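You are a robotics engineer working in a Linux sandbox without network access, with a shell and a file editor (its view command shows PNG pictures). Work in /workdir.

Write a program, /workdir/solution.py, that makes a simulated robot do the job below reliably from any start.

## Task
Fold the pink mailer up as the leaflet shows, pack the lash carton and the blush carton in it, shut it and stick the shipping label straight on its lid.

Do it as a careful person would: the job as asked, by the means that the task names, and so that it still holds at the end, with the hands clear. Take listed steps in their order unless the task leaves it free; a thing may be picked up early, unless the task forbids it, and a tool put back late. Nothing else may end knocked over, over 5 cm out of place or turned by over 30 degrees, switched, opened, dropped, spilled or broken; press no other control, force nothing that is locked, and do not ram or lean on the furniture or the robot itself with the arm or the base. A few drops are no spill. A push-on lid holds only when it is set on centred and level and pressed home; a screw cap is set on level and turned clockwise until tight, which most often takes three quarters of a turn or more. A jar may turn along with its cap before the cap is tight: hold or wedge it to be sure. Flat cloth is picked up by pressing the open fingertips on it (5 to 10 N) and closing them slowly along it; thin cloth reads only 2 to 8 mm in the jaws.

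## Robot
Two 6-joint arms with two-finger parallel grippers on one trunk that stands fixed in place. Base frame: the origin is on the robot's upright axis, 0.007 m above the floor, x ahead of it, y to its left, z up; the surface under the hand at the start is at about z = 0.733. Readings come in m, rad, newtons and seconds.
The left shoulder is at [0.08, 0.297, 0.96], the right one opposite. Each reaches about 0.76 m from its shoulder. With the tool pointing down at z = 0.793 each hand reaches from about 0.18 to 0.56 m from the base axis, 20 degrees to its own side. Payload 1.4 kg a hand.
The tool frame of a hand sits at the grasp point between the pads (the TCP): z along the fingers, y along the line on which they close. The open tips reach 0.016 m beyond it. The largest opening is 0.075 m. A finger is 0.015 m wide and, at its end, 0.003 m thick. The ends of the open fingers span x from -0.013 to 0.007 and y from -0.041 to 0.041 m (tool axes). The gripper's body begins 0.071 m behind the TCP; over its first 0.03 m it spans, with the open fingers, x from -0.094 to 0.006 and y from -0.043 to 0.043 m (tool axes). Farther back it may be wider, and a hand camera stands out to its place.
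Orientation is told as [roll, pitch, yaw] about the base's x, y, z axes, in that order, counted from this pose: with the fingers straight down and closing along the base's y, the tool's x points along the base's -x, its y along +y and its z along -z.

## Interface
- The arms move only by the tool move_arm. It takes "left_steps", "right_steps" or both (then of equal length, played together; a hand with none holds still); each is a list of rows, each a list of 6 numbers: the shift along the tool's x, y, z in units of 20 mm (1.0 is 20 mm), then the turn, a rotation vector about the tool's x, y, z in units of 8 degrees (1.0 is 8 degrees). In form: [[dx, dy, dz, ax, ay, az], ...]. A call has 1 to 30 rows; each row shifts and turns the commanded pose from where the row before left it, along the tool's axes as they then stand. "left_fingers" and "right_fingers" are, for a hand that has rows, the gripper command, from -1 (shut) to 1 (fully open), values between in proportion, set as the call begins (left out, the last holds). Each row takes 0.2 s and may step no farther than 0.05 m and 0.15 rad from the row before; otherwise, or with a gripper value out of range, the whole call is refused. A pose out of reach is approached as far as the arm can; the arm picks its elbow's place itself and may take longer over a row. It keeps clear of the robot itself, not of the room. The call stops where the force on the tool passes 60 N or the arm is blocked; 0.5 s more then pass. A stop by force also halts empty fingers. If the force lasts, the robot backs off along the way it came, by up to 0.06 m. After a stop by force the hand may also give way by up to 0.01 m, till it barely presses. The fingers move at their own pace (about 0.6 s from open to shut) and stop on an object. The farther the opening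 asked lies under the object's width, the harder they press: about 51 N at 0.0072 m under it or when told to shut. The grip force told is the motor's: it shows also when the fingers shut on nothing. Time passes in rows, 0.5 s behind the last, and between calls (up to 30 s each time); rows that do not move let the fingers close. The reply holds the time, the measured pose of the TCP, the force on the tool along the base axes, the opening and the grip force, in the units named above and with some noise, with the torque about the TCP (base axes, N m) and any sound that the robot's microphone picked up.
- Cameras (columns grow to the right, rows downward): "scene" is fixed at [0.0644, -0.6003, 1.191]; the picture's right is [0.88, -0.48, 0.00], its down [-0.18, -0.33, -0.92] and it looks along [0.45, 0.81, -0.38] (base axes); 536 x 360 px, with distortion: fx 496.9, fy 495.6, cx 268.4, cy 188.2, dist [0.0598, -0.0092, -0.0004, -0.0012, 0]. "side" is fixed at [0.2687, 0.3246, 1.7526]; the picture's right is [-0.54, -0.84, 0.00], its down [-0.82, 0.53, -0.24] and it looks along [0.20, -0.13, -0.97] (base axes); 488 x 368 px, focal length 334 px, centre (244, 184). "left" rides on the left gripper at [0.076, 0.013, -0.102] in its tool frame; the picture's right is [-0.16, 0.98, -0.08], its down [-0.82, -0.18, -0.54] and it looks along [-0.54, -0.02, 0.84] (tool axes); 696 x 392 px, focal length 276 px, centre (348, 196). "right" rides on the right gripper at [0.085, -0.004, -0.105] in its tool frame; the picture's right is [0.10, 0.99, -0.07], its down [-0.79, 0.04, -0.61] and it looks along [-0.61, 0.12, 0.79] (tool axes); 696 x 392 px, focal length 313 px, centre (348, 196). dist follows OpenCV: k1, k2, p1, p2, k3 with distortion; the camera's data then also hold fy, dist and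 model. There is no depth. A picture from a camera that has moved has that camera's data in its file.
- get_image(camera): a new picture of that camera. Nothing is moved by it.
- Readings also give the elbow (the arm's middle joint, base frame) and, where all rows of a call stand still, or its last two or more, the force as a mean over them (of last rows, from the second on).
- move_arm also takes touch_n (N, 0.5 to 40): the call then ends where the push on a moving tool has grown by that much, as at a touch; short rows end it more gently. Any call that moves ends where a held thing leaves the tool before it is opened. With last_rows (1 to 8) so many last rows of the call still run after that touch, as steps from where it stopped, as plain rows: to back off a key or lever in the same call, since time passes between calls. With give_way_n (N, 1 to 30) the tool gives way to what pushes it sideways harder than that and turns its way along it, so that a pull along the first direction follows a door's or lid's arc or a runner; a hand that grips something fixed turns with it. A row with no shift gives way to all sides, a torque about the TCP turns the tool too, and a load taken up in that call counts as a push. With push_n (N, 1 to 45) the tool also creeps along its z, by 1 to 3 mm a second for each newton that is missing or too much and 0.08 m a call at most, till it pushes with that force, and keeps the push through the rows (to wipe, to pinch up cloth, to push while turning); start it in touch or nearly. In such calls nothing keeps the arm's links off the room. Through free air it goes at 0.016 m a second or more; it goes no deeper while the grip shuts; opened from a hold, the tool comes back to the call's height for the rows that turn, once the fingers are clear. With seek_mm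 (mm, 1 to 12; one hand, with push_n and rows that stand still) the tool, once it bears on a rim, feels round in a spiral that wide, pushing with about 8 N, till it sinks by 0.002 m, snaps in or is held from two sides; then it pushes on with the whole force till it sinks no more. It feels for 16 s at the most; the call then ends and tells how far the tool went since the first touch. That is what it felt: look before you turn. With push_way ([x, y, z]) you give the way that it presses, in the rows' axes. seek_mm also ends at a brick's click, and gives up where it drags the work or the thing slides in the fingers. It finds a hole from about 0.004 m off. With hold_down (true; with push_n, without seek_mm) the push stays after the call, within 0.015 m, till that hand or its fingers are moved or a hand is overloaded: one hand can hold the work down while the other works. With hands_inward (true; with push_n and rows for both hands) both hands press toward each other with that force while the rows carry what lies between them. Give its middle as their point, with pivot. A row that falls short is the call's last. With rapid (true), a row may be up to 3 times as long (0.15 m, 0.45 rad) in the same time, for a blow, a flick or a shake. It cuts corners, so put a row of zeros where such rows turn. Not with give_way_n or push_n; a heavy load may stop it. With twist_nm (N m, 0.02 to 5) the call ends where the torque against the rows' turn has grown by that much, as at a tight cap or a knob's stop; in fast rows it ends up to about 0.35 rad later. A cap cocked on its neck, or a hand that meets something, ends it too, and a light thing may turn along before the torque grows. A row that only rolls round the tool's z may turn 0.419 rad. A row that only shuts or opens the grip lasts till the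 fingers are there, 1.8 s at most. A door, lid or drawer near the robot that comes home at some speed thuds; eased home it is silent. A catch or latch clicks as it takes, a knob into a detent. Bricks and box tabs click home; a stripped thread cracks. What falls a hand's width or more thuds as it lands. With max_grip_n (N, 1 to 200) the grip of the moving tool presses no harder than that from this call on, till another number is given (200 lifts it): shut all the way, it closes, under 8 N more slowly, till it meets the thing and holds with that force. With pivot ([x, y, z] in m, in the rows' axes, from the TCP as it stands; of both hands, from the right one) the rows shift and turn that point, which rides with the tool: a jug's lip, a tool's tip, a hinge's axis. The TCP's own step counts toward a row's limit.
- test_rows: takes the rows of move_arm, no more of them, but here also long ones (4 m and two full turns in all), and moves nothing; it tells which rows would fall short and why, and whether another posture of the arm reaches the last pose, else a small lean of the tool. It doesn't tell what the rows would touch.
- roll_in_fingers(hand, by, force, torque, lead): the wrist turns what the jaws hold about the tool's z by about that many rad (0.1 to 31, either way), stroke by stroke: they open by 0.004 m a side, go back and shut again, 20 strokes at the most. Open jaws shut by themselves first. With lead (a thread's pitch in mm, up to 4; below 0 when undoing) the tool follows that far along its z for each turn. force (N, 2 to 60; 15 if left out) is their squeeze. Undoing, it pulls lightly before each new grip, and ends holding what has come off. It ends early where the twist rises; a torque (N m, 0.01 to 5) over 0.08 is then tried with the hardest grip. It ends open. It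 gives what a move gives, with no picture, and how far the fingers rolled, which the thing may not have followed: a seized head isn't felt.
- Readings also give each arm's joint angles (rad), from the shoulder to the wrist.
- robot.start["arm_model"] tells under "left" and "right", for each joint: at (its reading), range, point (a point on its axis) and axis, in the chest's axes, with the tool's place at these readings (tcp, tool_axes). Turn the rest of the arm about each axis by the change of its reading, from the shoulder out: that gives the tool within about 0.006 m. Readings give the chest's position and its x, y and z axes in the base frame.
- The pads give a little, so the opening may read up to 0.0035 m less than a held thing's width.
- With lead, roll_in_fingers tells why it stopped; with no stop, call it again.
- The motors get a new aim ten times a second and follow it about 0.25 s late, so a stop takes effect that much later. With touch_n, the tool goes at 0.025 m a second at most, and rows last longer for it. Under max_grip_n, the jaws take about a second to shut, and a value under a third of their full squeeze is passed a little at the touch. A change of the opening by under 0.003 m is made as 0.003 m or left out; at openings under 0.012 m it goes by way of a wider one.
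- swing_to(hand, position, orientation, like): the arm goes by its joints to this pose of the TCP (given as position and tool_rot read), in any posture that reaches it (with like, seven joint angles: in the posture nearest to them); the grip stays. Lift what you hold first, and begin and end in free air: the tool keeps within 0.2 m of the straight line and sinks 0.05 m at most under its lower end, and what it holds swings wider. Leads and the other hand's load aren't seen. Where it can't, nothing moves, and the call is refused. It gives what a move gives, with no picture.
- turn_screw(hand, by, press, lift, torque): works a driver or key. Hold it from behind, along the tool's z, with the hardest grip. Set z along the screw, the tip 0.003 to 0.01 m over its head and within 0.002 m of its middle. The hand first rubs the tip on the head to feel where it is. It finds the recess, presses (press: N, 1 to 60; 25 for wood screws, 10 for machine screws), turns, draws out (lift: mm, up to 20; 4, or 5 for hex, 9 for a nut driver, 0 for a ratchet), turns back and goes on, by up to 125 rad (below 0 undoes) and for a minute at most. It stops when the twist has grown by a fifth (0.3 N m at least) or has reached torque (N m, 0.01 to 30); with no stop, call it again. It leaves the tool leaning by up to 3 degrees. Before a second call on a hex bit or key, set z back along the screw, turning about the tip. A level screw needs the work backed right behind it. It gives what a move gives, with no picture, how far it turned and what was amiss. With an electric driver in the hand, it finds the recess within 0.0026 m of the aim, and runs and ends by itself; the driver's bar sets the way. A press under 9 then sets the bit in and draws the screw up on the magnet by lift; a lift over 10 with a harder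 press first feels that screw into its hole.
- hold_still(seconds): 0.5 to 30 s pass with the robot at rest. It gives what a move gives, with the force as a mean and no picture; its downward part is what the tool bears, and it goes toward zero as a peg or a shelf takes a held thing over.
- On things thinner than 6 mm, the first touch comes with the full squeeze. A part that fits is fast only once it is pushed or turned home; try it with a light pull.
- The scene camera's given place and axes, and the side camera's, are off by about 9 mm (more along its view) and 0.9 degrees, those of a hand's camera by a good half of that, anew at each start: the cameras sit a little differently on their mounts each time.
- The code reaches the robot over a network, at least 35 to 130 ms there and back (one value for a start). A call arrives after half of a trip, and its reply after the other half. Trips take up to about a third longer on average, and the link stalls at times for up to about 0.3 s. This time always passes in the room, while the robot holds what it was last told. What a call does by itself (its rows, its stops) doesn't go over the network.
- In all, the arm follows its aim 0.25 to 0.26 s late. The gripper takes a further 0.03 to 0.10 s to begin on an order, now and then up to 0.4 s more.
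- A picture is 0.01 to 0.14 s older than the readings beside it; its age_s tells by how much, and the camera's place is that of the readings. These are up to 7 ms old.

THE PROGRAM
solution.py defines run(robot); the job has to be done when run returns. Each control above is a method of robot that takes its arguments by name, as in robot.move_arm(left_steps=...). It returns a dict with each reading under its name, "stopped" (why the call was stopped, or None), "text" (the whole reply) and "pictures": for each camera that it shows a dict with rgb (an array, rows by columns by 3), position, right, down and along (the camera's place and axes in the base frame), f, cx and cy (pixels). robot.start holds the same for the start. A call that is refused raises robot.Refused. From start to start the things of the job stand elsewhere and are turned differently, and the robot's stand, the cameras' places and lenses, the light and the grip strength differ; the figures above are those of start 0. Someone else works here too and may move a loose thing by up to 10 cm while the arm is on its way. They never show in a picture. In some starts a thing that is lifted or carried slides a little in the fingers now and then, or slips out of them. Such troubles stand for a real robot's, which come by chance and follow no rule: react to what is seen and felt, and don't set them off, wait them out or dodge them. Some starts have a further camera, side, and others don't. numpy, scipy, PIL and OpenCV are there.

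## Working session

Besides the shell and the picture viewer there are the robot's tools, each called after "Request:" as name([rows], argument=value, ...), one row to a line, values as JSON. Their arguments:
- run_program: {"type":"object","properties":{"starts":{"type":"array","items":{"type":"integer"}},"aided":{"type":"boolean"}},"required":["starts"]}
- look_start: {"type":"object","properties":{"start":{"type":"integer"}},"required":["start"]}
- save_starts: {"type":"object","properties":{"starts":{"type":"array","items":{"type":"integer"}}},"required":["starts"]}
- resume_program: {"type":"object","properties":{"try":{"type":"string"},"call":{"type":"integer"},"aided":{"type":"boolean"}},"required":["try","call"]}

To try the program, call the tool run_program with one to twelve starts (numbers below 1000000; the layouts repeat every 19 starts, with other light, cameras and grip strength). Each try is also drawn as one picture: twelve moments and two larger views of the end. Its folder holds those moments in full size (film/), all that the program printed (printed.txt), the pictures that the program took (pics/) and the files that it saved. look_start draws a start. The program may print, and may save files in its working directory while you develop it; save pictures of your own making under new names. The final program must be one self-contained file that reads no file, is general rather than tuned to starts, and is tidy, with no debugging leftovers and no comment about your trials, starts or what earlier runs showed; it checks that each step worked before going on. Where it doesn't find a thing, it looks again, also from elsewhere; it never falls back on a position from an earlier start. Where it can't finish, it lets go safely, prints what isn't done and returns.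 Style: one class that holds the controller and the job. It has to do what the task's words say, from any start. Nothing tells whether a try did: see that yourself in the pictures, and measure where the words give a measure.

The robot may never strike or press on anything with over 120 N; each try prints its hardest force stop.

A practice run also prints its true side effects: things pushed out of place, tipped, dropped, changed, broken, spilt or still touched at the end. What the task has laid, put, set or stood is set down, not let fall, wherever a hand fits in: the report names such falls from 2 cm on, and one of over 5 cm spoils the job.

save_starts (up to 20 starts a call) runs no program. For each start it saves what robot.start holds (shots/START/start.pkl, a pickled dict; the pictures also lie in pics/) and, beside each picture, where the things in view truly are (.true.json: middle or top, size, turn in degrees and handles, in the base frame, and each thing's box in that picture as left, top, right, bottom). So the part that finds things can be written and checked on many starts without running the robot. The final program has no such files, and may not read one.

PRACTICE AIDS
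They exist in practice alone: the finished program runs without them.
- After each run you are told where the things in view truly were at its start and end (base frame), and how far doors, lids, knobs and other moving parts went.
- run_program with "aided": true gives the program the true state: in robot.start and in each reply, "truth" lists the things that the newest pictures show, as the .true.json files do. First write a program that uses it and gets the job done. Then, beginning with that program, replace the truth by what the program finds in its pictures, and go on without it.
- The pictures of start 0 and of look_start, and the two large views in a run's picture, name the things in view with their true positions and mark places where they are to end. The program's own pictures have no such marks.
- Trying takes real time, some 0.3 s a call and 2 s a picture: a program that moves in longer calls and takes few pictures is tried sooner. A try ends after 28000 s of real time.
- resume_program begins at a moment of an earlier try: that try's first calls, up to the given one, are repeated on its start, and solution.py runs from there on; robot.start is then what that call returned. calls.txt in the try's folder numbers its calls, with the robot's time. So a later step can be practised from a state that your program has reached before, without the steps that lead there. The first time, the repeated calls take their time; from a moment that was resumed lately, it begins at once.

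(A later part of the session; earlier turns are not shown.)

```bash
cd /workdir && ./last.sh | tr -s ' ' | ./f.sh
```

```text
## runs/094_start22
resumed /workdir/runs/093_start22/state_171_rlift.pkl
[172 216.6] under r[ 0 1 -1] w0.0 box[-1 -0 0] 0 bw=84 fw=89 lbe=-38 rbe=85 rfe=85 row=44
[173 218.4] up r[-5 -3 1] w0.0 box[-1 -0 0] 0 bw=84 fw=89 rwt=3
[174 219.6] open r[-11 -2 2] w64.0 box[-1 -0 0] 0 bw=84 fw=89 riw=9 rwt=13
[175 220.8] 55 r[-3 -3 -1] w64.0 box[-1 -0 0] 0 bw=84 fw=89 riw=14 rwt=41
[176 221.9] 105 r[ 1 -3 -1] w57.9 box[-1 -0 0] 0 bw=84 fw=89 riw=24 row=85
[177 222.9] 48 r[ 1 -6 -9] w48.0 box[-1 -0 0] 0 bw=86 fw=89 riw=44 rwt=97
[178 224.2] 38 r[ 0 -11 -10] w38.1 box[-1 -0 0] 0 bw=86 fw=89 lbe=-38 riw=58 rwt=98
[179 225.5] 29 r[ -4 -12 -5] w29.4 box[-1 -0 0] 0 bw=86 fw=89 lbe=-38 riw=63 rwt=98
[180 227.0] soft 12 r[-11 -14 -11] w23.4 box[-2 2 1] 1 tilt1 bw=86 fw=90 lbe=-38 riw=80
[181 228.4] soft 12 r[-10 -13 -12] w20.8 box[-3 2 2] 1 tilt2 bw=86 fw=90 lbe=-38 rwt=81
[182 229.8] soft 18 r[ -8 -13 -10] w16.3 box[-3 3 3] 2 tilt2 bw=86 fw=90 lbe=-38 riw=99 rwt=74
[183 231.2] soft 28 r[ -4 -12 -9] w9.0 box[-3 3 3] 2 tilt2 bw=86 fw=90 lbe=-38 riw=110 rwt=70
 ! 184 232.8 ['heard: click, click']
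[184 232.8] pressed 14 r[ -8 -12 2] w9.3 box[-3 2 0] 1 bw=87 fw=89 riw=100 rwt=80
== state 191 rside
[193 242.6] 6 r[-1 -4 3] w0.0 box[ 0 -0 0] 0 bw=88 fw=89 riw=98 rwt=82
[194 243.8] 15 r[-1 -2 4] w0.0 box[ 0 -0 0] 0 bw=88 fw=89 rwt=85
[195 245.0] 25 r[ 1 -4 -1] w0.0 box[ 0 -0 0] 0 bw=88 fw=89
[196 248.4] off box[ 0 -0 0] 0 bw=88 fw=89 lbe=-38
== state 204 rridge
[207 257.9] grip r[-7 5 10] w2.6 box[-18 9 2] 0 tilt2 bw=88 fw=91 llw=6
[209 260.5] hold r[-11 4 12] w2.6 box[-21 4 1] 0 tilt1 bw=88 fw=91 llw=6
== state 214 lhold
[215 264.6] at l[ 0 0 -4] w0.0 box[0 0 1] 0 tilt2 bw=88 fw=90 lbe=-38 llw=6 BENT{'l': 4}
[216 269.2] 90 l[7 5 3] w0.0 box[-0 -1 1] 1 tilt1 bw=88 fw=90 lbe=111
[217 271.0] 140 l[6 8 7] w0.0 box[-0 -1 1] 1 tilt2 bw=88 fw=90 lbe=172 llw=6
[218 274.2] off l[ 1 1 -1] w0.0 box[-0 -1 1] 0 tilt1 fw=90 llw=6
[225 280.5] at l[-1 3 -1] w0.0 box[ 0 -0 1] 0 tilt1 bw=88 fw=90 l=-34
[226 282.9] 90 l[ 4 -4 -2] w0.0 box[0 1 1] -1 tilt1 bw=88 fw=90 lfe=100 llw=6
[227 284.7] 140 l[-8 -1 -3] w0.0 box[0 1 1] -0 tilt1 bw=88 fw=90 lfe=157 llw=6
[228 286.9] off l[ 2 1 -2] w0.0 box[0 1 1] -0 tilt1 bw=88 fw=90 lfe=83 llw=6
== state 239 lears
[240 291.7] by l[-1 4 -1] w65.9 box[0 0 1] 0 tilt1 bw=88 fw=90 lfe=83
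[241 292.9] lifted r[ 1 -12 -8] w2.6 box[ -9 -13 19] 0 tilt2 bw=88 fw=90 lfe=83
[242 294.1] at l[-12 8 -6] w66.2 box[ 7 -10 10] -1 tilt5 bw=88 fw=90 lfe=83 liw=3 llw=6 low=5 lwt=4
[244 297.1] pinch l[-6 17 5] w2.2 r[10 -1 12] w2.6 box[ 1 -0 0] -1 bw=88 fw=91 lfe=84 liw=10 llw=6 low=21 lwt=11
[245 299.9] up l[ 3 15 10] w2.2 r[10 0 12] w2.6 box[1 1 0] -2 fw=91 llw=6 lwt=5 l=-34
[247 303.4] off l[ 1 4 -1] w30.1 r[ 9 -1 12] w2.6 box[ 1 -0 0] -2 bw=88 fw=91 low=44
== state 252 llift
[253 305.3] under l[-4 3 1] w0.0 box[0 0 0] 0 bw=88 fw=91 low=44
[254 307.1] up l[ 4 2 -2] w0.0 box[0 0 0] 0 fw=91 liw=4 llw=6 lwt=5
[255 308.2] open l[10 3 1] w63.7 box[0 0 0] 0 fw=91 liw=9 llw=6 lwt=16
[256 309.2] 55 l[ 0 3 -2] w63.7 box[0 0 0] 0 fw=91 liw=14 llw=6 lwt=42
[257 310.4] 105 l[-2 3 -1] w57.6 box[0 0 0] 0 fw=91 liw=12 llw=6
[258 311.4] 48 l[ 0 -4 -8] w47.7 box[0 0 0] 0 bw=88 fw=91 liw=36 lwt=98
[259 312.7] 38 l[ 0 -8 -7] w37.8 box[0 0 0] -0 bw=88 fw=91 liw=51 lwt=99
[260 314.0] 29 l[ -1 -12 0] w28.5 box[0 0 0] -0 bw=88 fw=91 liw=61 lwt=98
[261 315.4] soft 12 l[ 7 -13 -7] w24.3 box[1 3 0] -1 bw=88 fw=91 liw=73
[262 316.8] soft 12 l[ 6 -13 -10] w24.0 box[1 3 0] -1 bw=88 fw=91 liw=75
[263 318.1] soft 18 l[ 6 -13 -10] w21.1 box[1 3 0] -1 bw=88 fw=91 liw=85 lwt=82
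[264 319.6] soft 28 l[ 2 -12 -10] w13.8 box[1 3 0] -1 bw=88 fw=91 liw=104 lwt=70
[265 321.0] soft 200 l[ 0 -12 -9] w8.3 box[1 4 0] -1 bw=87 fw=91 liw=111 lwt=69
[266 322.6] pressed 14 l[ 2 -8 7] w9.3 box[1 4 0] -1 bw=88 fw=91 liw=103 lwt=77
[267 324.0] pressed 22 l[ 1 -11 3] w9.3 box[1 4 0] -1 bw=88 fw=91 liw=102 lwt=79
 ! 268 325.4 ['heard: click, click']
[268 325.4] pressed 30 l[ 1 -11 0] w9.3 box[1 4 0] -1 bw=88 fw=91 liw=100 lwt=80
== state 275 lside
[277 334.8] 6 l[ 1 -2 2] w0.0 box[ 0 -0 0] 0 bw=89 fw=91 liw=97 llw=6 lwt=83
[278 336.0] 15 l[ 4 -1 3] w0.0 box[ 0 -0 0] 0 bw=89 fw=91 llw=6
[279 337.1] 25 l[ 2 -3 -2] w0.0 box[ 0 -0 0] 0 bw=89 fw=91 llw=6
[280 340.6] off box[ 0 -0 0] 0 bw=89 fw=91 llw=6
== state 288 lridge
[293 353.0] over (18, np.float64(-18.45567684173584)) l[ 0 -1 -2] w69.1 box[0 0 0] 0 fw=91 llw=6 l=-33
[295 357.0] grip l[-1 0 -2] w44.2 box[0 0 0] 0 fw=91 llw=6 l=-33
[296 358.0] up l[ 0 -2 -4] w44.2 box[0 0 0] 0 fw=91 llw=6 l=-33
[301 366.9] down l[-3 1 -1] w44.2 box[0 0 0] 0 bw=89 fw=91 llw=6 l=-33
 lash carton [20. 2. 11.] 0 0 blush carton [-276. 238. 8.] 123 0 shipping label [403. 31. 74.] -11 0
== state 309 lash
[315 378.8] over (36, np.float64(7.53172664642334)) l[-1 2 1] w74.9 box[0 0 0] 0 fw=91 llw=6
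[317 382.9] grip l[1 1 0] w50.6 box[0 0 0] 0 fw=91 llw=6
[318 383.9] up l[ -2 -5 -13] w50.6 box[0 0 0] 0 fw=91 llw=6
[320 387.1] down l[ 3 -2 0] w50.6 box[0 0 0] 0 fw=91 llw=6
[325 392.6] over (18, np.float64(6.592949676513672)) l[ 0 0 -1] w74.9 box[0 0 0] 0 fw=91 llw=6
[327 396.5] grip l[ 0 -2 -3] w50.6 box[0 0 0] 0 fw=91 llw=6
[328 397.5] up l[ 0 -7 -14] w50.6 box[0 0 0] 0 fw=91 llw=6
[333 405.8] down l[-5 -7 -3] w50.6 box[0 0 0] 0 bw=89 fw=91 llw=6 l=-33
 lash carton [20. 2. 11.] 0 0 blush carton [-57. -5. 11.] 0 0 shipping label [403. 31. 74.] -11 0
== state 341 blush
[344 414.7] grip r[ 1 -2 0] w2.6 box[0 0 0] 0 bw=89 fw=91 llw=6
[346 417.2] hold r[-2 -8 1] w2.6 box[ -3 -10 0] 0 bw=89 fw=91 llw=6
[352 423.9] at l[-10 4 -8] w66.2 box[2 2 0] -2 bw=91 fw=91 llw=14 l=-22
[353 425.7] pushed l[ -1 -8 -15] w66.2 box[1 1 0] -1 fw=91 llw=7 l=30
[354 427.5] off l[ 0 0 -3] w66.6 box[1 1 0] -1 bw=91 fw=91 llw=7 l=4
[360 433.9] at l[ 1 -3 -7] w66.6 box[-0 0 0] 0 bw=91 fw=91 llw=7 l=4
[361 435.5] 90 l[ 7 -5 -4] w66.6 box[-0 -1 0] 1 bw=91 fw=91 llw=99
[362 436.5] 135 l[0 5 1] w66.6 box[-0 -1 0] 1 bw=90 fw=91 llw=130 l=-10
[363 437.9] 170 l[-10 2 -4] w6.1 box[-0 -2 0] 1 bw=91 fw=91 llw=172 l=3
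[364 445.4] off l[-1 -1 -3] w66.2 box[-0 -1 0] 1 bw=90 fw=91 llw=93
== state 372 wing1
[375 454.3] grip l[-1 -1 -3] w2.6 box[0 0 0] 0 bw=90 fw=90 llw=93
[376 455.5] hold l[-1 1 -2] w2.6 box[0 0 0] 0 bw=90 fw=90 llw=93
[377 460.9] at r[-1 -3 -7] w65.6 box[0 0 0] 0 bw=90 fw=90 llw=93
[378 462.5] 90 r[-7 -3 -2] w65.6 box[0 0 0] 0 fw=90 llw=93 rlw=98
[379 463.5] 135 r[1 6 2] w65.6 box[0 0 0] 0 fw=90 llw=93 l=-11 rlw=130
[380 464.9] 170 r[11 1 -1] w5.4 box[-0 -1 0] 0 fw=90 llw=93 rlw=172
[381 471.9] off r[ 0 -1 -3] w66.2 box[-0 -1 0] -0 bw=90 fw=90 llw=93 rlw=93
== state 386 wing2
[387 474.8] at r[0 0 0] w36.2 box[-0 0 0] 0 bw=90 fw=90 llw=93 rlw=93
[389 479.6] 90 r[ 1 -1 0] w2.2 box[-0 0 0] 0 bw=89 fw=90 llw=93 rlw=93 tf=89
[390 481.6] 45 r[ 2 1 -1] w2.2 box[-0 0 0] -1 bw=89 fw=90 llw=93 rlw=93 tf=46
[391 483.4] off r[ 0 0 -2] w36.2 box[-0 0 0] -1 bw=89 fw=90 llw=93 rlw=93 tf=44
== state 399 tuck
[403 493.7] behind l[1 2 3] w0.0 box[-0 -3 0] 1 bw=90 fw=90 llw=93 rlw=93 tf=44
[406 497.0] over r[0 0 0] w66.2 box[-0 -3 0] 1 bw=90 fw=90 llw=93 rlw=93 tf=44
[407 498.9] 88 r[ 3 -7 -11] w66.2 box[-0 -3 0] 1 bw=90 llw=93 l=16 rlw=93 tf=95
[408 500.2] bent r[ 4 0 -8] w66.2 box[ 1 -2 0] 1 bw=90 llw=93 l=18 rlw=93 tf=135 BENT{'r': 5}
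[409 501.3] grip r[ 2 -8 -2] w44.5 box[ 1 -2 0] 1 bw=90 llw=93 l=22 rlw=93 tf=120 BENT{'r': 3}
[410 503.5] 50 r[ 3 -9 -17] w44.5 box[ 1 -2 0] 1 bw=91 fw=90 llw=93 l=65 rlw=93 tf=118
 ! 411 505.3 ['stopped in row 4 (right hand): the held thing left the tool; the commanded pose is now the measured one']
[412 506.1] 68 r[1 0 1] w43.5 box[0 4 0] 2 bw=90 fw=91 llw=93 l=69 rlw=93 tf=118
[413 507.9] 70 r[ 0 -1 -11] w47.7 box[0 1 0] 1 bw=91 fw=89 llw=93 l=79 rlw=93 tf=99
[414 508.9] 72 r[ 1 4 -10] w69.8 box[1 1 0] 1 bw=91 fw=89 llw=93 l=79 rlw=93 tf=99
[415 510.1] shut r[ 0 8 15] w69.4 box[1 1 0] 1 bw=91 fw=89 llw=93 l=80 rlw=93 tf=98
[416 517.6] held r[ 0 8 15] w69.8 box[1 1 0] 1 bw=91 fw=89 llw=94 l=80 rlw=93 tf=98
[417 519.2] off r[ 0 3 -8] w69.4 box[-1 1 0] 1 bw=90 fw=89 llw=94 l=80 tf=98
== state 423 shut
FAILED shut
Mon Jan 4 21:26:24 UTC 2027
```

```bash
cd /workdir
python3 - <<'E'
p='src/e_fold.py'; s=open(p).read()
s=s.replace("""        lean, short = (44, 22) if self.angles[hand + " inner"] > 75 else (40, 6)
        return self.on_front_wall(hand, angle, (0, 0, -press), back + short, lift, -40, lean, 0, (-25, -48, 0))
""","""        x, lean, short = (-32, 44, 24) if self.angles[hand + " inner"] > 75 else (-40, 40, 6)
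        return self.on_front_wall(hand, angle, (0, 0, -press), back + short, lift, x, lean, 0, (-25, -48, 0))
""")
s=s.replace("((12, 24, 2), (12, 26, 3), (18, 26, 3), (28, 26, 3), (200, 26, 3))","((16, 24, 2), (30, 26, 3), (200, 26, 3), (200, 30, 5))")
open(p,'w').write(s)
E
cat > t64.py <<'E'
from lib import *
import glob
def moments_of(run):
    """groups of views taken by relocate"""
    j,V,L=replay(run); G=[]; n=len(j.fixed_eye)+2
    for i in range(len(V)-n+1):
        g=V[i:i+n]
        if [v['name'] for v in g]==[*j.fixed_eye,*SIDE] and g[-1]['n']-g[0]['n']==n-1:
            for v in g: v['T']=g[-1]['T']
            G.append(g)
    return j,G
if __name__=='__main__':
    rows=[]
    for run,sel in(('runs/093_start22',[-7,-5,-2]),('runs/094_start22',[1,3,-5,-3,-2,-1])):
        j,G=moments_of(run); print([g[0]['n'] for g in G])
        for i in sel: rows.append(np.hstack([cv2.resize(v['rgb'],(int(v['rgb'].shape[1]*180/v['rgb'].shape[0]),180),interpolation=cv2.INTER_AREA) for v in G[i]]))
    rows.append(rows[0]*0); cv2.imwrite('v/a.png',np.hstack([np.vstack(rows[:5]),np.vstack(rows[5:])])[...,::-1])
E
./b.sh 99; python3 t64.py
```

```text
[43, 54, 59, 80, 116, 125, 135, 145, 154, 167, 186]
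[187, 200, 210, 220, 230, 235, 248, 271, 284, 305, 337, 347, 355, 368, 382, 395, 419]
```

View /workdir/v/a.png

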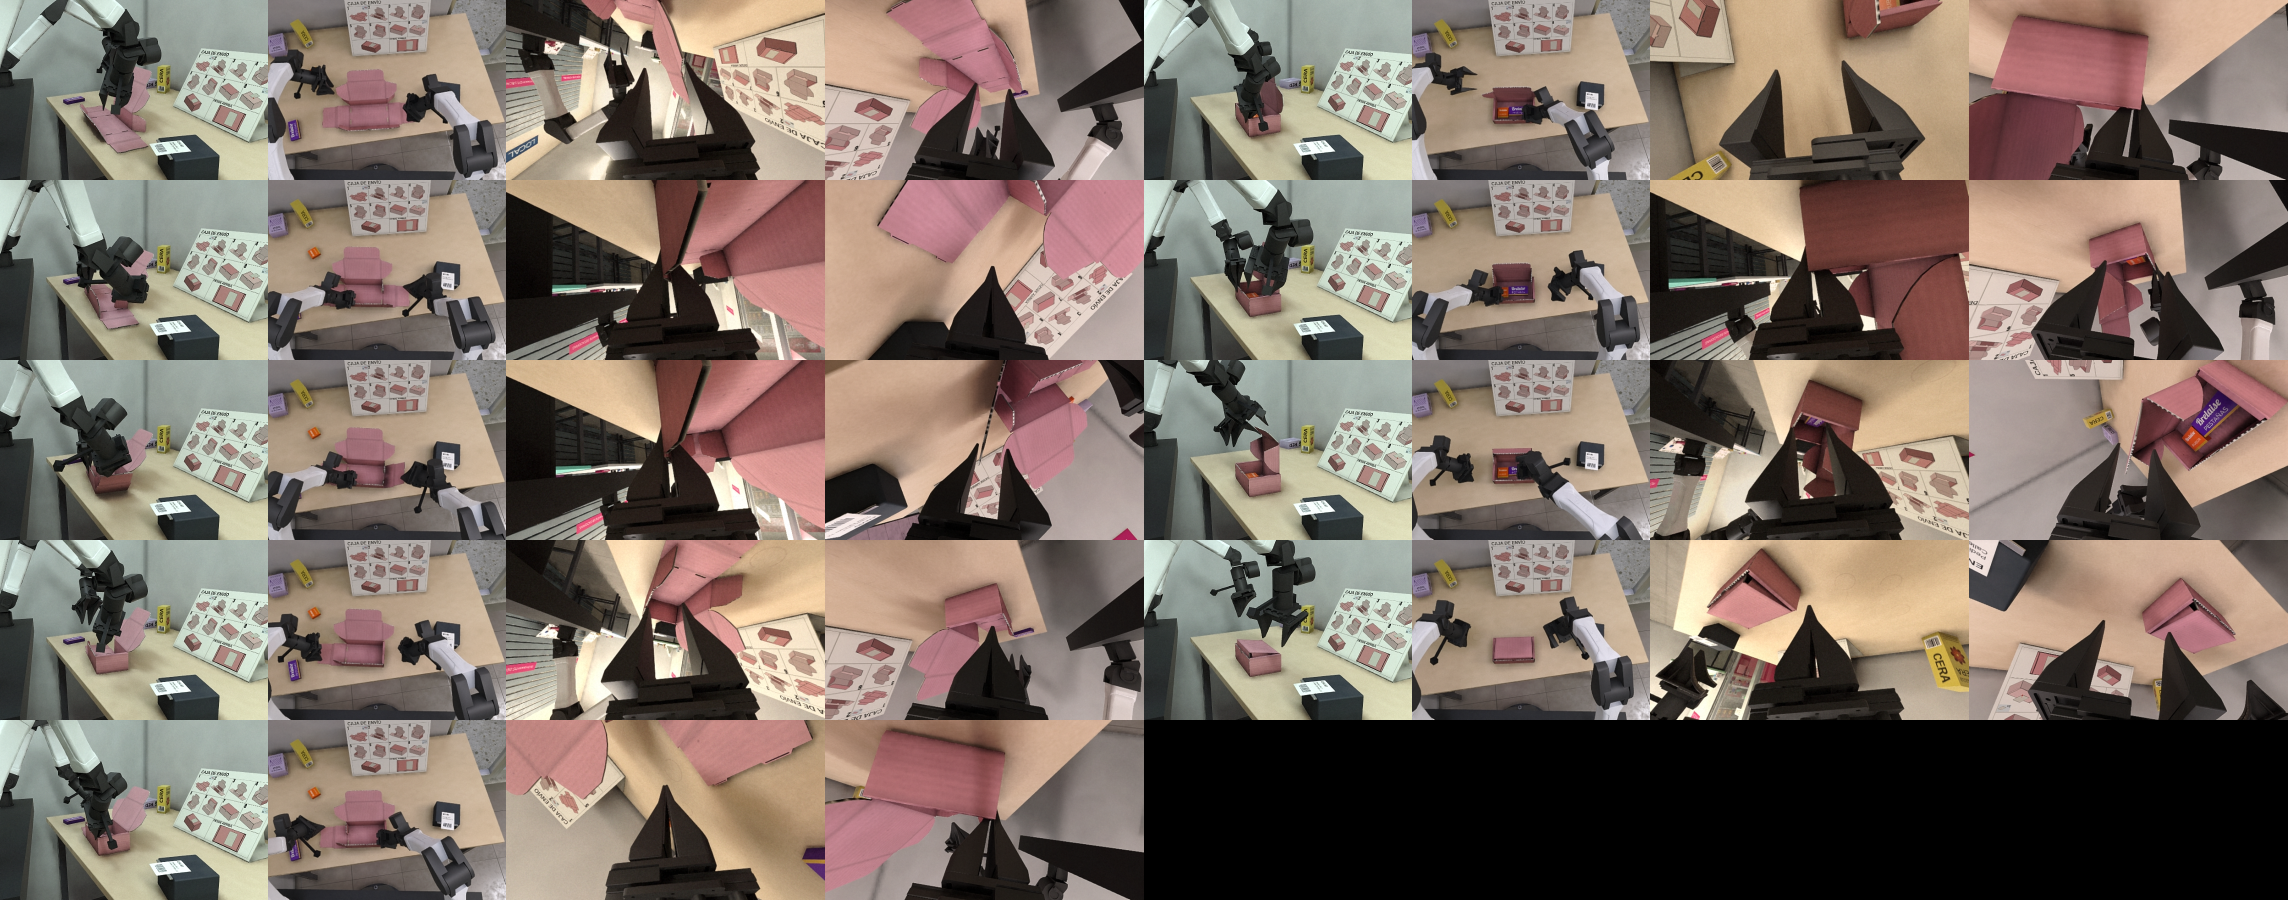

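```bash
cd /workdir && cat > src/c_track.py <<'E'

    # ---------------------------------------------------------------- following the mailer as it is folded

    def evidence(self, view):
        """Adds to a view where it shows pink card (1) or clearly none (-1), and its edges as doubled directions."""
        red, blue, light = self.hues(view)
        (table, card), half = self.colours[view["name"]], np.zeros(view["rgb"].shape[:2], np.uint8)
        usual = (card - table) @ [2, -2.5, 0.5]
        pink = np.clip(4 * (2 * red + 0.5 * blue) / usual - 2.2, -1, 1)
        for hand in set(SIDE) - {view["name"]}:
            balls = arm_balls(arm_frames(hand, view.get("arms", {}).get(hand, self.read_joints(hand))))
            for pixel, depth, radius in zip(*project(view, balls[:, :3]), balls[:, 3]):
                if depth > 60:
                    cv2.circle(half, np.int32(pixel).tolist(), int(view["f"] * radius / depth), 1, -1)
        dark = cv2.morphologyEx(np.uint8((light < -0.7) & (pink < 0)), cv2.MORPH_OPEN, np.ones((7, 7), np.uint8))
        other = (half | dark).astype(bool) & (pink < 0)
        for name in CARTONS:
            other |= self.carton_pixels(view, name)[0]
        pixel = np.linalg.norm((view["eye"] - self.box)[:3, 3]) / view["f"]
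        colour = log_colour(view["rgb"])
        slope = cv2.Sobel(colour, -1, 1, 0) + 1j * cv2.Sobel(colour, -1, 0, 1)
        edges = (slope**2).sum(2) / ((np.abs(slope)**2).sum(2) + O('g0', 0.25)) * (1 - cv2.dilate(dark, np.ones((7, 7), np.uint8)))
        edges = cv2.GaussianBlur(np.float32(np.dstack([edges.real, edges.imag])), (0, 0), O('eb', 1.5) / pixel)
        return dict(view, pink=cv2.resize(np.float32(pink * ~other), None, fx=0.5, fy=0.5, interpolation=cv2.INTER_AREA),
                    edges=edges, pixel=min(pixel, O('pm', 1.3)))

    def agreement(self, views, box, angles):
        """For each view: the pink area and the other area that the mailer would cover, and the length of its edges seen."""
        frames = box @ np.array(list(folded(angles).values()))
        corners, points, ahead = (np.einsum("nij,nj->ni", frames[index, :3], places) for index, places in MODEL)
        results = []
        for view in views:
            pixels, depth = project(view, corners)
            cover = np.zeros_like(view["pink"])
            for polygon, near in zip(np.int32(8 * pixels.clip(-9e3, 9e3) - 4).reshape(-1, 8, 2), depth.reshape(-1, 8).min(1)):
                cv2.fillConvexPoly(cover, polygon, 1, shift=4)
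            covered = view["pink"][cover > 0] * (2 * view["pixel"])**2
            pixels, depth = project(view, points)
            shown = in_view(view, pixels, depth)
            eye = np.einsum("pji,pj->pi", frames[:, :3, :3], view["eye"][:3, 3] - frames[:, :3, 3])[:, None]
            rays = (points[shown] - view["eye"][:3, 3]) @ frames[:, :3, :3]
            share = (CARD / 2 - eye[..., 2]) / (rays[..., 2] + 1e-9)
            x, y = (np.abs(eye[..., i] + share * rays[..., i] - EXTENTS[:, i, None]) < EXTENTS[:, i + 2, None] for i in (0, 1))
            shown[shown] = ~(x & y & (share > 0) & (share < 0.99)).any(0)
            length = 0
            if shown.any():
                steps = (project(view, ahead[shown])[0] - pixels[shown]) @ [1, 1j]
                found = sample(view["edges"], pixels[shown][None])[0] @ [1, -1j]
                length = -(found * steps**2 / (np.abs(steps) + 1e-6)).real.sum() * view["pixel"]
            results.append((covered.clip(0).sum(), -covered.clip(None, 0).sum(), length))
        return np.array(results)

    def fit_mailer(self, views, creases):
        """Fits the mailer's pose and some creases, each given with its least and greatest angle, to the views."""
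        start, names = self.box, list(creases)
        guess = np.r_[0, 0, 0, [self.angles[name] for name in names]]

        def unpack(x):
            return start @ level_pose(x[0], x[1], 0, x[2] / 120), {**self.angles, **dict(zip(names, x[3:]))}

        def cost(x):
            pink, other, length = self.agreement(views, *unpack(x)).sum(0)
            return (other - pink) / O('rw', 8) - length + O('pw', 0.3) * np.abs(x - guess)[3:].clip(0, 30).sum()

        def polish(x, count, step):
            simplex = x[:count] + step * np.r_[np.zeros((1, count)), np.eye(count)]
            fit = minimize(lambda part: cost(np.r_[part, x[count:]]), x[:count], method="Nelder-Mead",
                           options=dict(initial_simplex=simplex, xatol=0.7, fatol=3, maxfev=35 * count))
            return np.r_[fit.x, x[count:]]

        x = polish(polish(guess, 3, 30), 3, -6)
        for _ in range(2):
            for index, name in enumerate(names, 3):
                x = min([x] + [np.r_[x[:index], angle, x[index + 1:]] for angle in range(*creases[name], 4)], key=cost)
            x = polish(x, len(x), 3)
        self.box, angles = unpack(x)
        self.angles.update(angles)
        return self.agreement(views, self.box, angles)
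E
python3 - <<'E'
p='src/a_head.py'; s=open(p).read()
s=s.replace("from scipy.optimize import least_squares","from scipy.optimize import least_squares, minimize")
s=s.replace('''class MailerJob:''','''def panel_model():
    """The panels' corners (eight each), points along their edges and the points a step on, each with its panel's index."""
    groups = [[], [], []]
    for index, (*_, corners) in enumerate(PANELS.values()):
        points, ways = along_edges(np.array(corners), 12)
        for group, places in zip(groups, ((corners + corners[-1:] * 4)[:8], points, points + 12 * ways)):
            group += [(index, x, y, CARD / 2, 1) for x, y in places]
    return [(np.array(group)[:, 0].astype(int), np.array(group)[:, 1:]) for group in groups]


MODEL = panel_model()
EXTENTS = np.array([np.r_[np.max(c, 0) + np.min(c, 0), np.ptp(c, 0) - 2] / 2 for *_, c in PANELS.values()])


class MailerJob:''')
open(p,'w').write(s)
E
./b.sh 99; cat > t65.py <<'E'
from t64 import *
import lib,sys,time
def prep(j,g):
    T=g[0]['T']; B=j.gauge@true_box(T); B[2,3]=j.table; j.box=B; j.angles={**dict.fromkeys(PANELS,0.),**true_angles(T)}
    W=[]
    for v in g:
        j.reading=v['reading']
        if v['name'] in j.colours: W.append(j.evidence(v))
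    return B,dict(j.angles),W
def overlay(j,v,B,A,im=None):
    im=v['rgb'].copy() if im is None else im
    for k,F in folded(A).items():
        c=np.array(PANELS[k][3]); p,d=project(v,carry(B@F,np.c_[c,np.full(len(c),1.35)]))
        if d.min()>10: cv2.polylines(im,[np.int32(p*16)],True,(0,255,0),1,cv2.LINE_AA,4)
    return im
if __name__=='__main__':
    rows=[]
    for run,i in(('093_start22',-4),('094_start22',-3),('093_start28',-4)):
        j,G=moments_of('runs/'+run); B,A,W=prep(j,G[i]); t=time.time(); print(j.agreement(W,B,A).round().tolist(),time.time()-t)
        rs=lambda im:cv2.resize(im,(int(im.shape[1]*240/im.shape[0]),240),interpolation=cv2.INTER_AREA)
        rows.append(np.hstack([rs(overlay(j,v,B,A)) for v in W]))
        rows.append(np.hstack([rs(np.uint8(np.dstack([(p:=cv2.resize(v['pink'],None,fx=2,fy=2))*127+127,np.linalg.norm(v['edges'],axis=2)*255,p*60+60]))) for v in W]))
    w=max(r.shape[1] for r in rows); cv2.imwrite('v/a.png',np.vstack([np.pad(r,((0,0),(0,w-r.shape[1]),(0,0))) for r in rows])[...,::-1])
E
python3 t65.py
```

```text
Traceback (most recent call last):
  File "/workdir/t65.py", line 19, in <module>
    j,G=moments_of('runs/'+run); B,A,W=prep(j,G[i]); t=time.time(); print(j.agreement(W,B,A).round().tolist(),time.time()-t)
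                                                                          ~~~~~~~~~~~^^^^^^^
  File "/workdir/lib.py", line 892, in agreement
    corners, points, ahead = (np.einsum("nij,nj->ni", frames[index, :3], places) for index, places in MODEL)
                                                                                                      ^^^^^
NameError: name 'MODEL' is not defined
```

View /workdir/v/a.png

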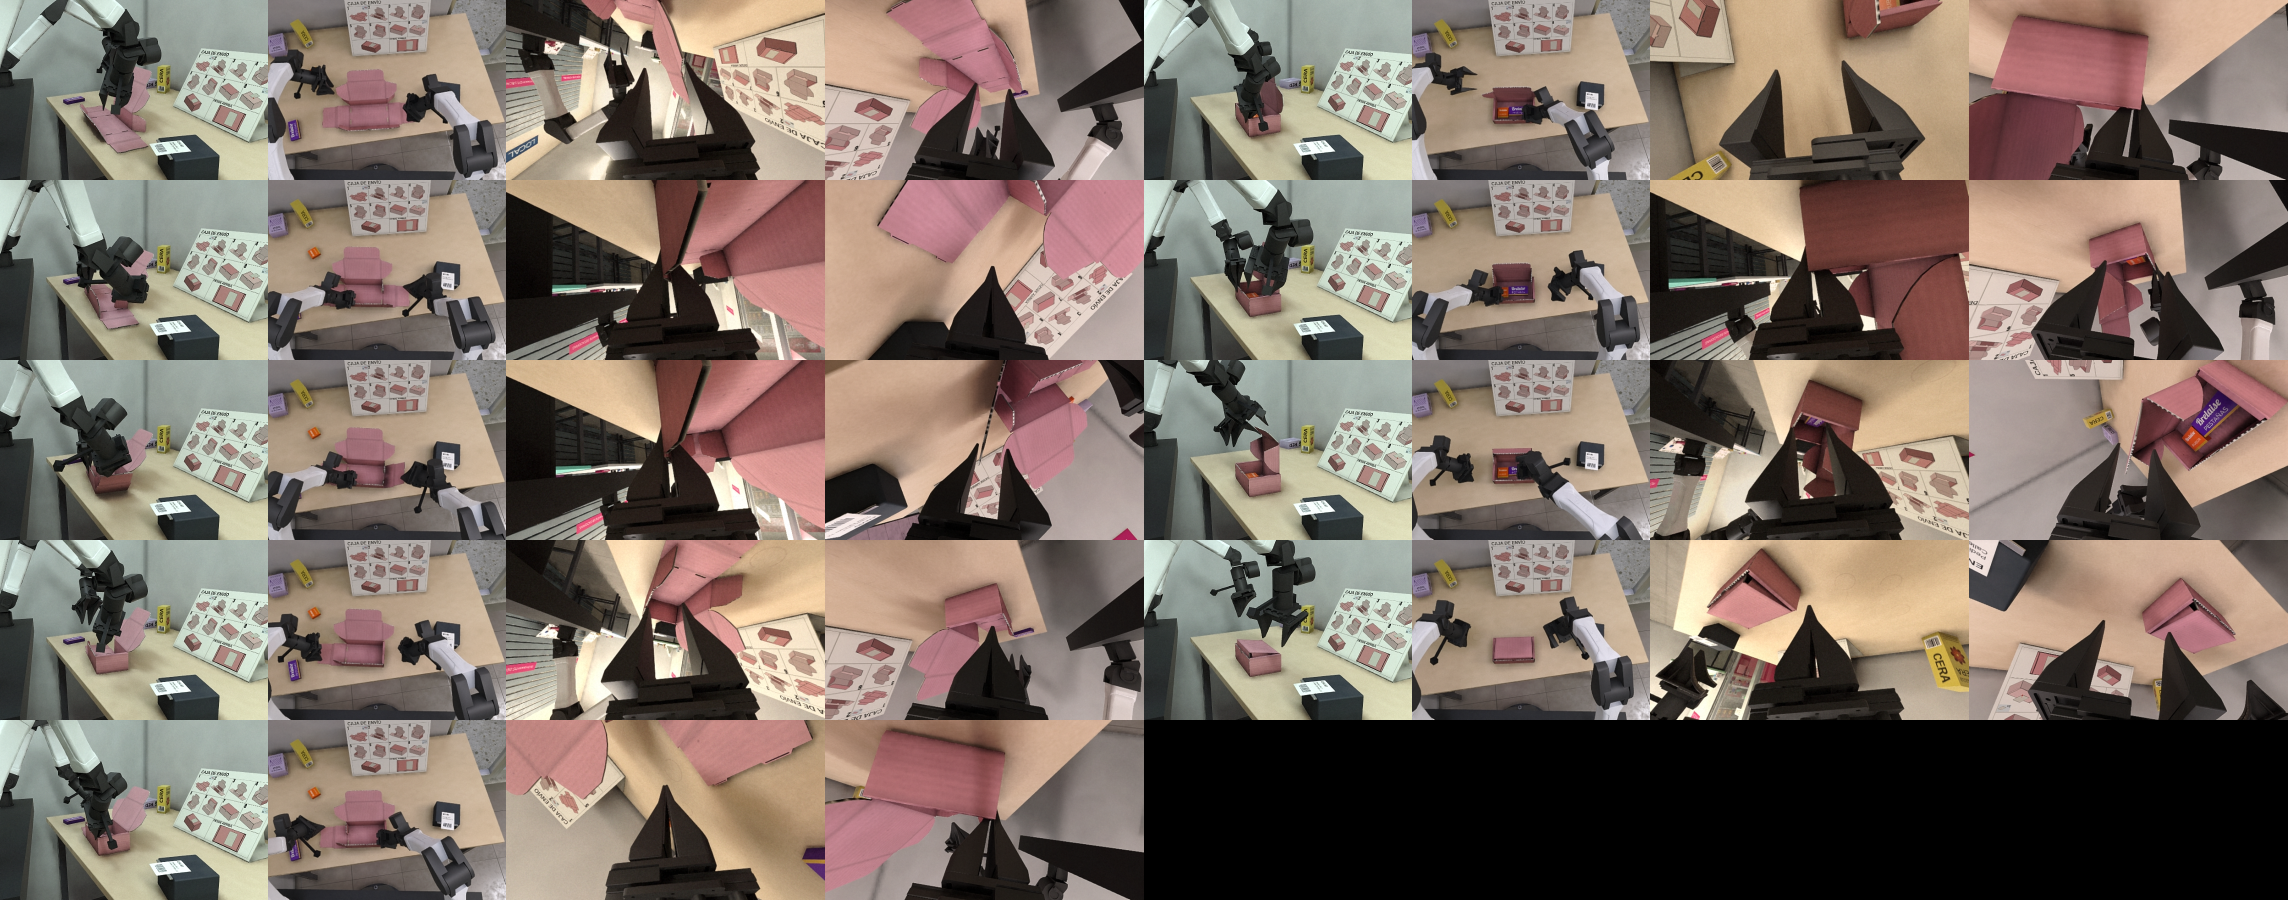

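```bash
cd /workdir && cat >> src/a_head.py <<'E'
def panel_model():
    """The panels' corners (eight each), points along their edges and the points a step on, each with its panel's index."""
    groups = [[], [], []]
    for index, (*_, corners) in enumerate(PANELS.values()):
        points, ways = along_edges(np.array(corners), 12)
        for group, places in zip(groups, ((corners + corners[-1:] * 4)[:8], points, points + 12 * ways)):
            group += [(index, x, y, CARD / 2, 1) for x, y in places]
    return [(np.array(group)[:, 0].astype(int), np.array(group)[:, 1:]) for group in groups]


MODEL = panel_model()
EXTENTS = np.array([np.r_[np.max(c, 0) + np.min(c, 0), np.ptp(c, 0) - 2] / 2 for *_, c in PANELS.values()])


E
./b.sh 99; python3 t65.py
```

```text
[[13014.0, 435.0, 632.0], [20369.0, 623.0, 870.0], [45120.0, 313.0, 552.0], [38890.0, 1033.0, 952.0]] 0.004075527191162109
[[8483.0, 131.0, 748.0], [8016.0, 519.0, 811.0], [61705.0, 809.0, 544.0], [34562.0, 549.0, 1461.0]] 0.003041982650756836
[[10929.0, 251.0, 634.0], [15670.0, 574.0, 750.0], [34125.0, 3114.0, 668.0], [71609.0, 2491.0, 797.0]] 0.004052877426147461
```

View /workdir/v/a.png

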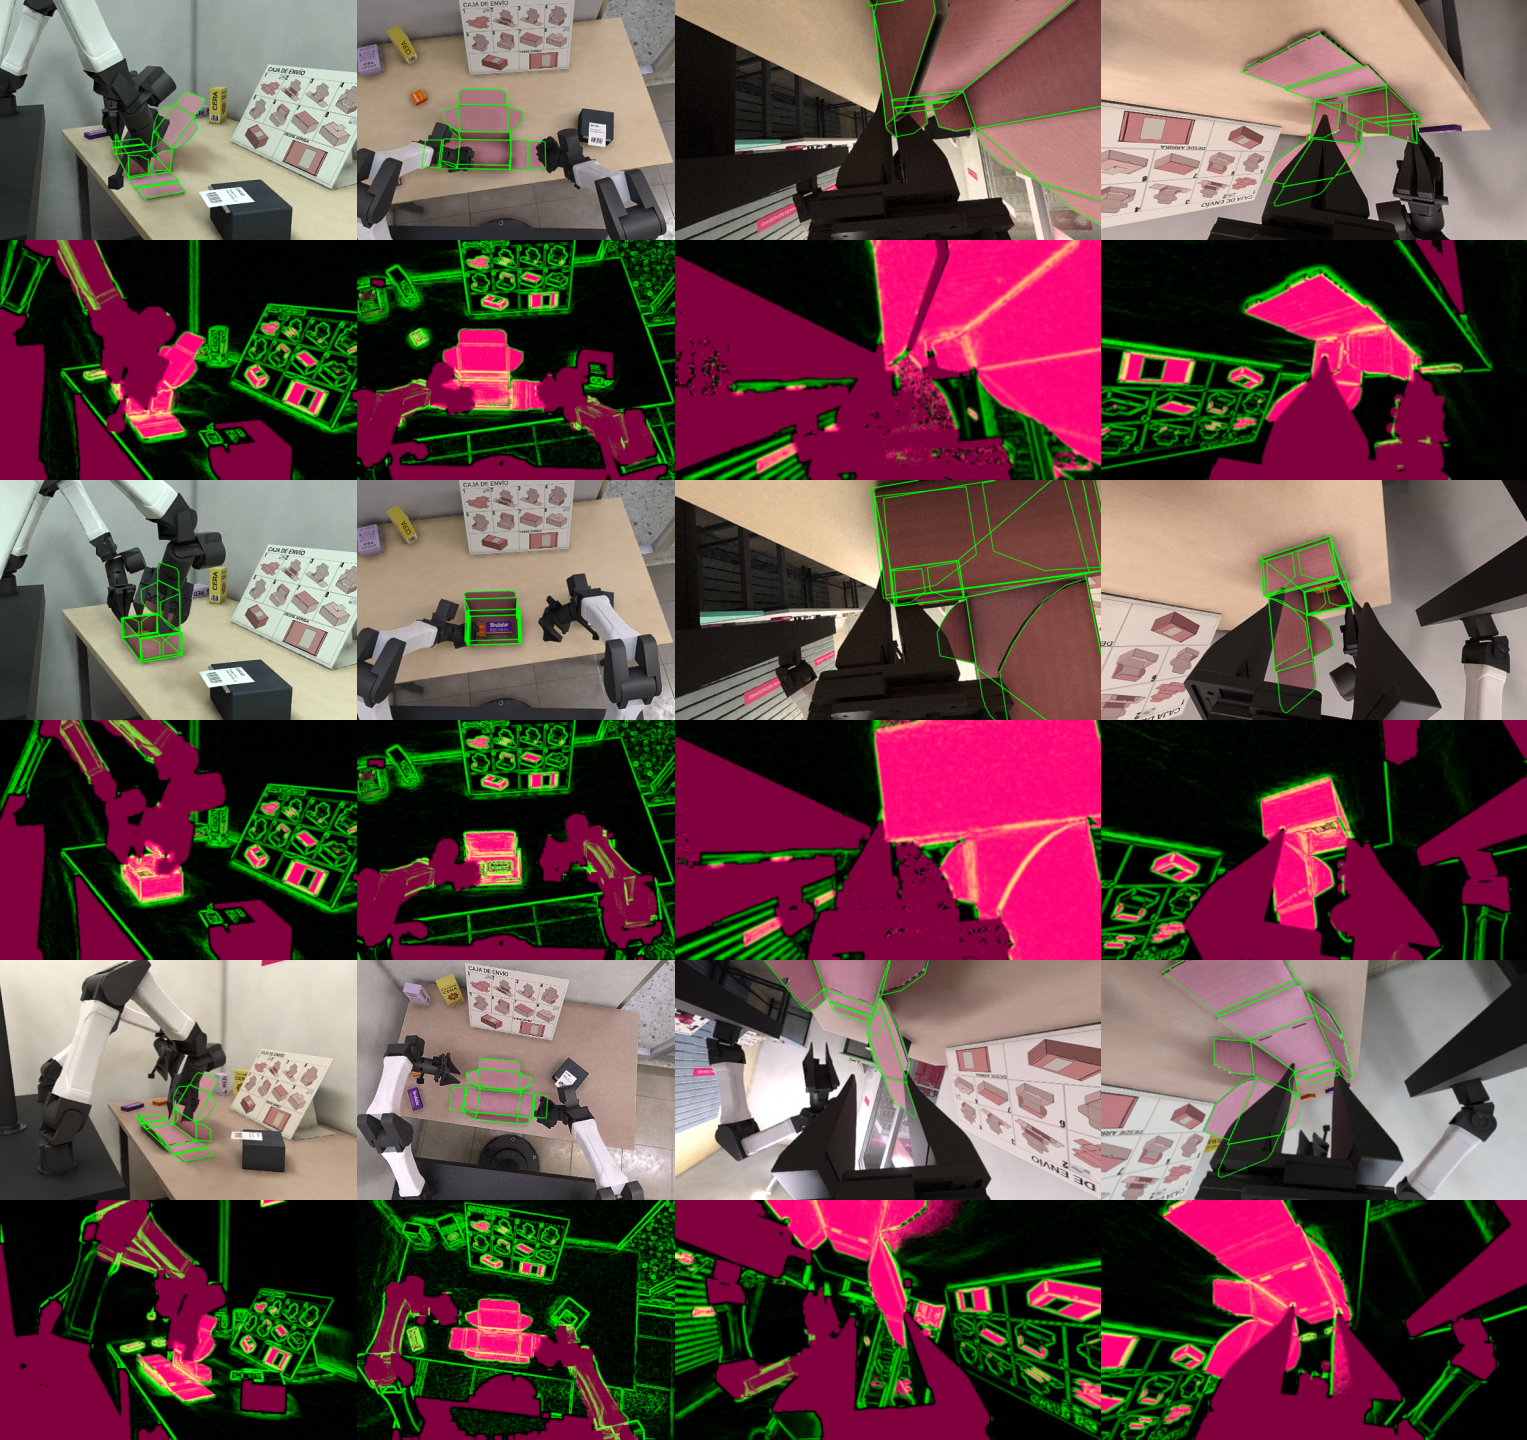

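```bash
cd /workdir && python3 - <<'E'
p='src/c_track.py'; s=open(p).read()
s=s.replace("""        pink = np.clip(4 * (2 * red + 0.5 * blue) / usual - 2.2, -1, 1)
""","""        pink = np.minimum(4 * (2 * red + 0.5 * blue) / usual - 2.4, view["rgb"][..., 0] / 12 - 3.5).clip(-1, 1)
""")
s=s.replace('view.get("arms", {}).get(hand, self.read_joints(hand))','self.read_joints(hand)')
open(p,'w').write(s)
E
./b.sh 99; cat > t66.py <<'E'
from t65 import *
import multiprocessing as mp
RANGE=lambda k:(-50,112) if 'ear' in k or k=='lid' else (-4,120)
def work(a):
    run,opt=a; lib.OPT.update(opt); j,G=moments_of('runs/'+run); rng=np.random.default_rng(1); prev=None; out=[]
    for g in G:
        B,A,W=prep(j,[v for v in g if v['name']!='side']); P=prev or A; prev=A
        if g[0]['T']['pink mailer']['tilt']>4 or (P is not A and max(abs(P[k]-A[k]) for k in A)<3 and max(map(abs,A.values()))<5): continue
        free=[k for k in PANELS if abs(P[k]-A[k])>12 and not('ear' in k and abs(A[k])<25)]
        if len(free)>3: P=A; free=[]
        if A['back']>50: free=list(dict.fromkeys(['back','lid']+free))
        j.box=B@level_pose(*rng.normal(0,opt.get('sd',12),2),0,rng.normal(0,opt.get('sd',12)/3)*DEG); j.angles={**A,**{k:P[k]+rng.normal(0,4) for k in free}}; t=time.time()
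        r=j.fit_mailer(W,{k:RANGE(k) for k in free}); d=invert(B)@j.box; e=np.r_[d[:2,3],yaw_of(d)/DEG]; ea={k:j.angles[k]-A[k] for k in free}
        out.append((e,ea,f"{run[-9:]} {g[0]['n']} {e.round()} "+' '.join(f"{''.join(w[0] for w in k.split())}{A[k]:.0f}:{x:+.0f}" for k,x in ea.items())+f' neg{100*r[:,1].sum()/r[:,0].sum():.0f}% {r[:,2].round()} {time.time()-t:.1f}s'))
    return out
if __name__=='__main__':
    opt={a.split('=')[0]:float(a.split('=')[1]) for a in sys.argv[1:] if '=' in a}; runs=[a for a in sys.argv[1:] if '=' not in a] or ['094_start22','093_start22','093_start28','090_start26','089_start21','088_start19','089_start107']
    with mp.Pool(2) as p: R=sum(p.map(work,[(r,opt) for r in runs],1),[])
    for e,ea,s in R:
        if opt.get('all') or np.abs(e).max()>3.5 or max([0,*map(abs,ea.values())])>5: print(s.replace('.  ',' ').replace('. ',' ').replace('.]',']'))
    print(len(R),'rms',np.sqrt(np.mean([e**2 for e,*_ in R],0)),'angles median/90%',np.percentile([abs(x) for _,ea,_ in R for x in ea.values()],[50,90]))
E
export OMP_NUM_THREADS=1; time python3 t66.py
```

```text
4_start22 187 [-4 1 -0] b88:-1 l0:-31 neg2% [ 934 582 1159] 0.8s
4_start22 200 [-2 -0 0] b88:-1 l0:-33 neg3% [ 964 1572 1382] 0.7s
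4_start22 210 [-3 -1 -0] b88:+1 l0:-30 neg3% [ 762 1202 470] 0.8s
4_start22 220 [-3 -0 -0] b88:+2 l0:-32 lbe90:-24 neg2% [694 336 514] 0.9s
4_start22 271 [-3 -1 0] b89:-1 l-34:+3 lo90:+3 lt80:-2 li99:-6 neg3% [ 908 1260 593] 1.2s
4_start22 355 [-1 0 -1] b91:+4 l4:-8 neg2% [695 584 692] 0.8s
4_start22 368 [-0 -0 -0] b90:-4 l1:+6 lw93:-13 neg3% [ 878 1453 1355] 0.7s
4_start22 419 [-0 -1 0] b90:-1 l80:+1 t98:+8 neg4% [1048 1874 1674] 0.9s
3_start22 186 [-3 1 -0] b86:-1 l-33:+3 rt54:+43 ri49:-49 neg2% [ 651 529 1060] 1.1s
3_start28 136 [-0 1 0] b89:-6 l-34:+1 neg1% [ 756 889 1256] 0.8s
0_start26 119 [-4 24 0] b76:+25 l1:-26 f64:-24 neg4% [424 613 218] 0.9s
0_start26 130 [-3 4 -2] b82:+2 l8:-3 neg2% [615 560 714] 0.7s
0_start26 162 [1 0 0] b97:+5 l-2:-7 lw5:-4 neg5% [572 979 101] 0.8s
0_start26 172 [-0 3 -1] b92:+6 l4:-9 rbe58:-1 rw67:-1 neg3% [431 914 713] 0.9s
9_start21 128 [ 0 1 -3] b71:+6 l12:-8 f66:+3 neg3% [ 958 1040 1335] 0.9s
9_start21 135 [ 1 2 -4] b67:+5 l21:-8 neg2% [ 835 933 1278] 0.7s
8_start19 127 [1 0 2] b78:+0 l1:+7 f69:-2 neg2% [456 609 946] 0.9s
8_start19 146 [-2 2 -0] b88:-3 l-2:+5 f93:-1 rfe-36:+1 neg2% [588 577 999] 1.0s
8_start19 172 [-5 -2 -1] b89:-4 l0:+5 neg3% [ 392 680 1052] 0.7s
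8_start19 193 [ 3 -0 1] b90:+2 l-1:-1 f80:-13 rbe85:-14 rt35:+3 neg2% [461 673 302] 1.1s
8_start19 202 [-2 -0 -5] b90:-2 l-1:+3 neg2% [ 432 1360 396] 0.7s
8_start19 254 [ 1 -1 0] b90:-16 l-1:+2 neg4% [ 617 1684 1497] 0.8s
8_start19 269 [1 1 0] b75:-3 l-1:+3 f67:+8 neg3% [ 625 1361 1380] 0.9s
61 rms [2.  3.4 1.1] angles median/90% [1.7 9.2]
real	0m36.448s
user	0m56.406s
sys	0m0.602s
```

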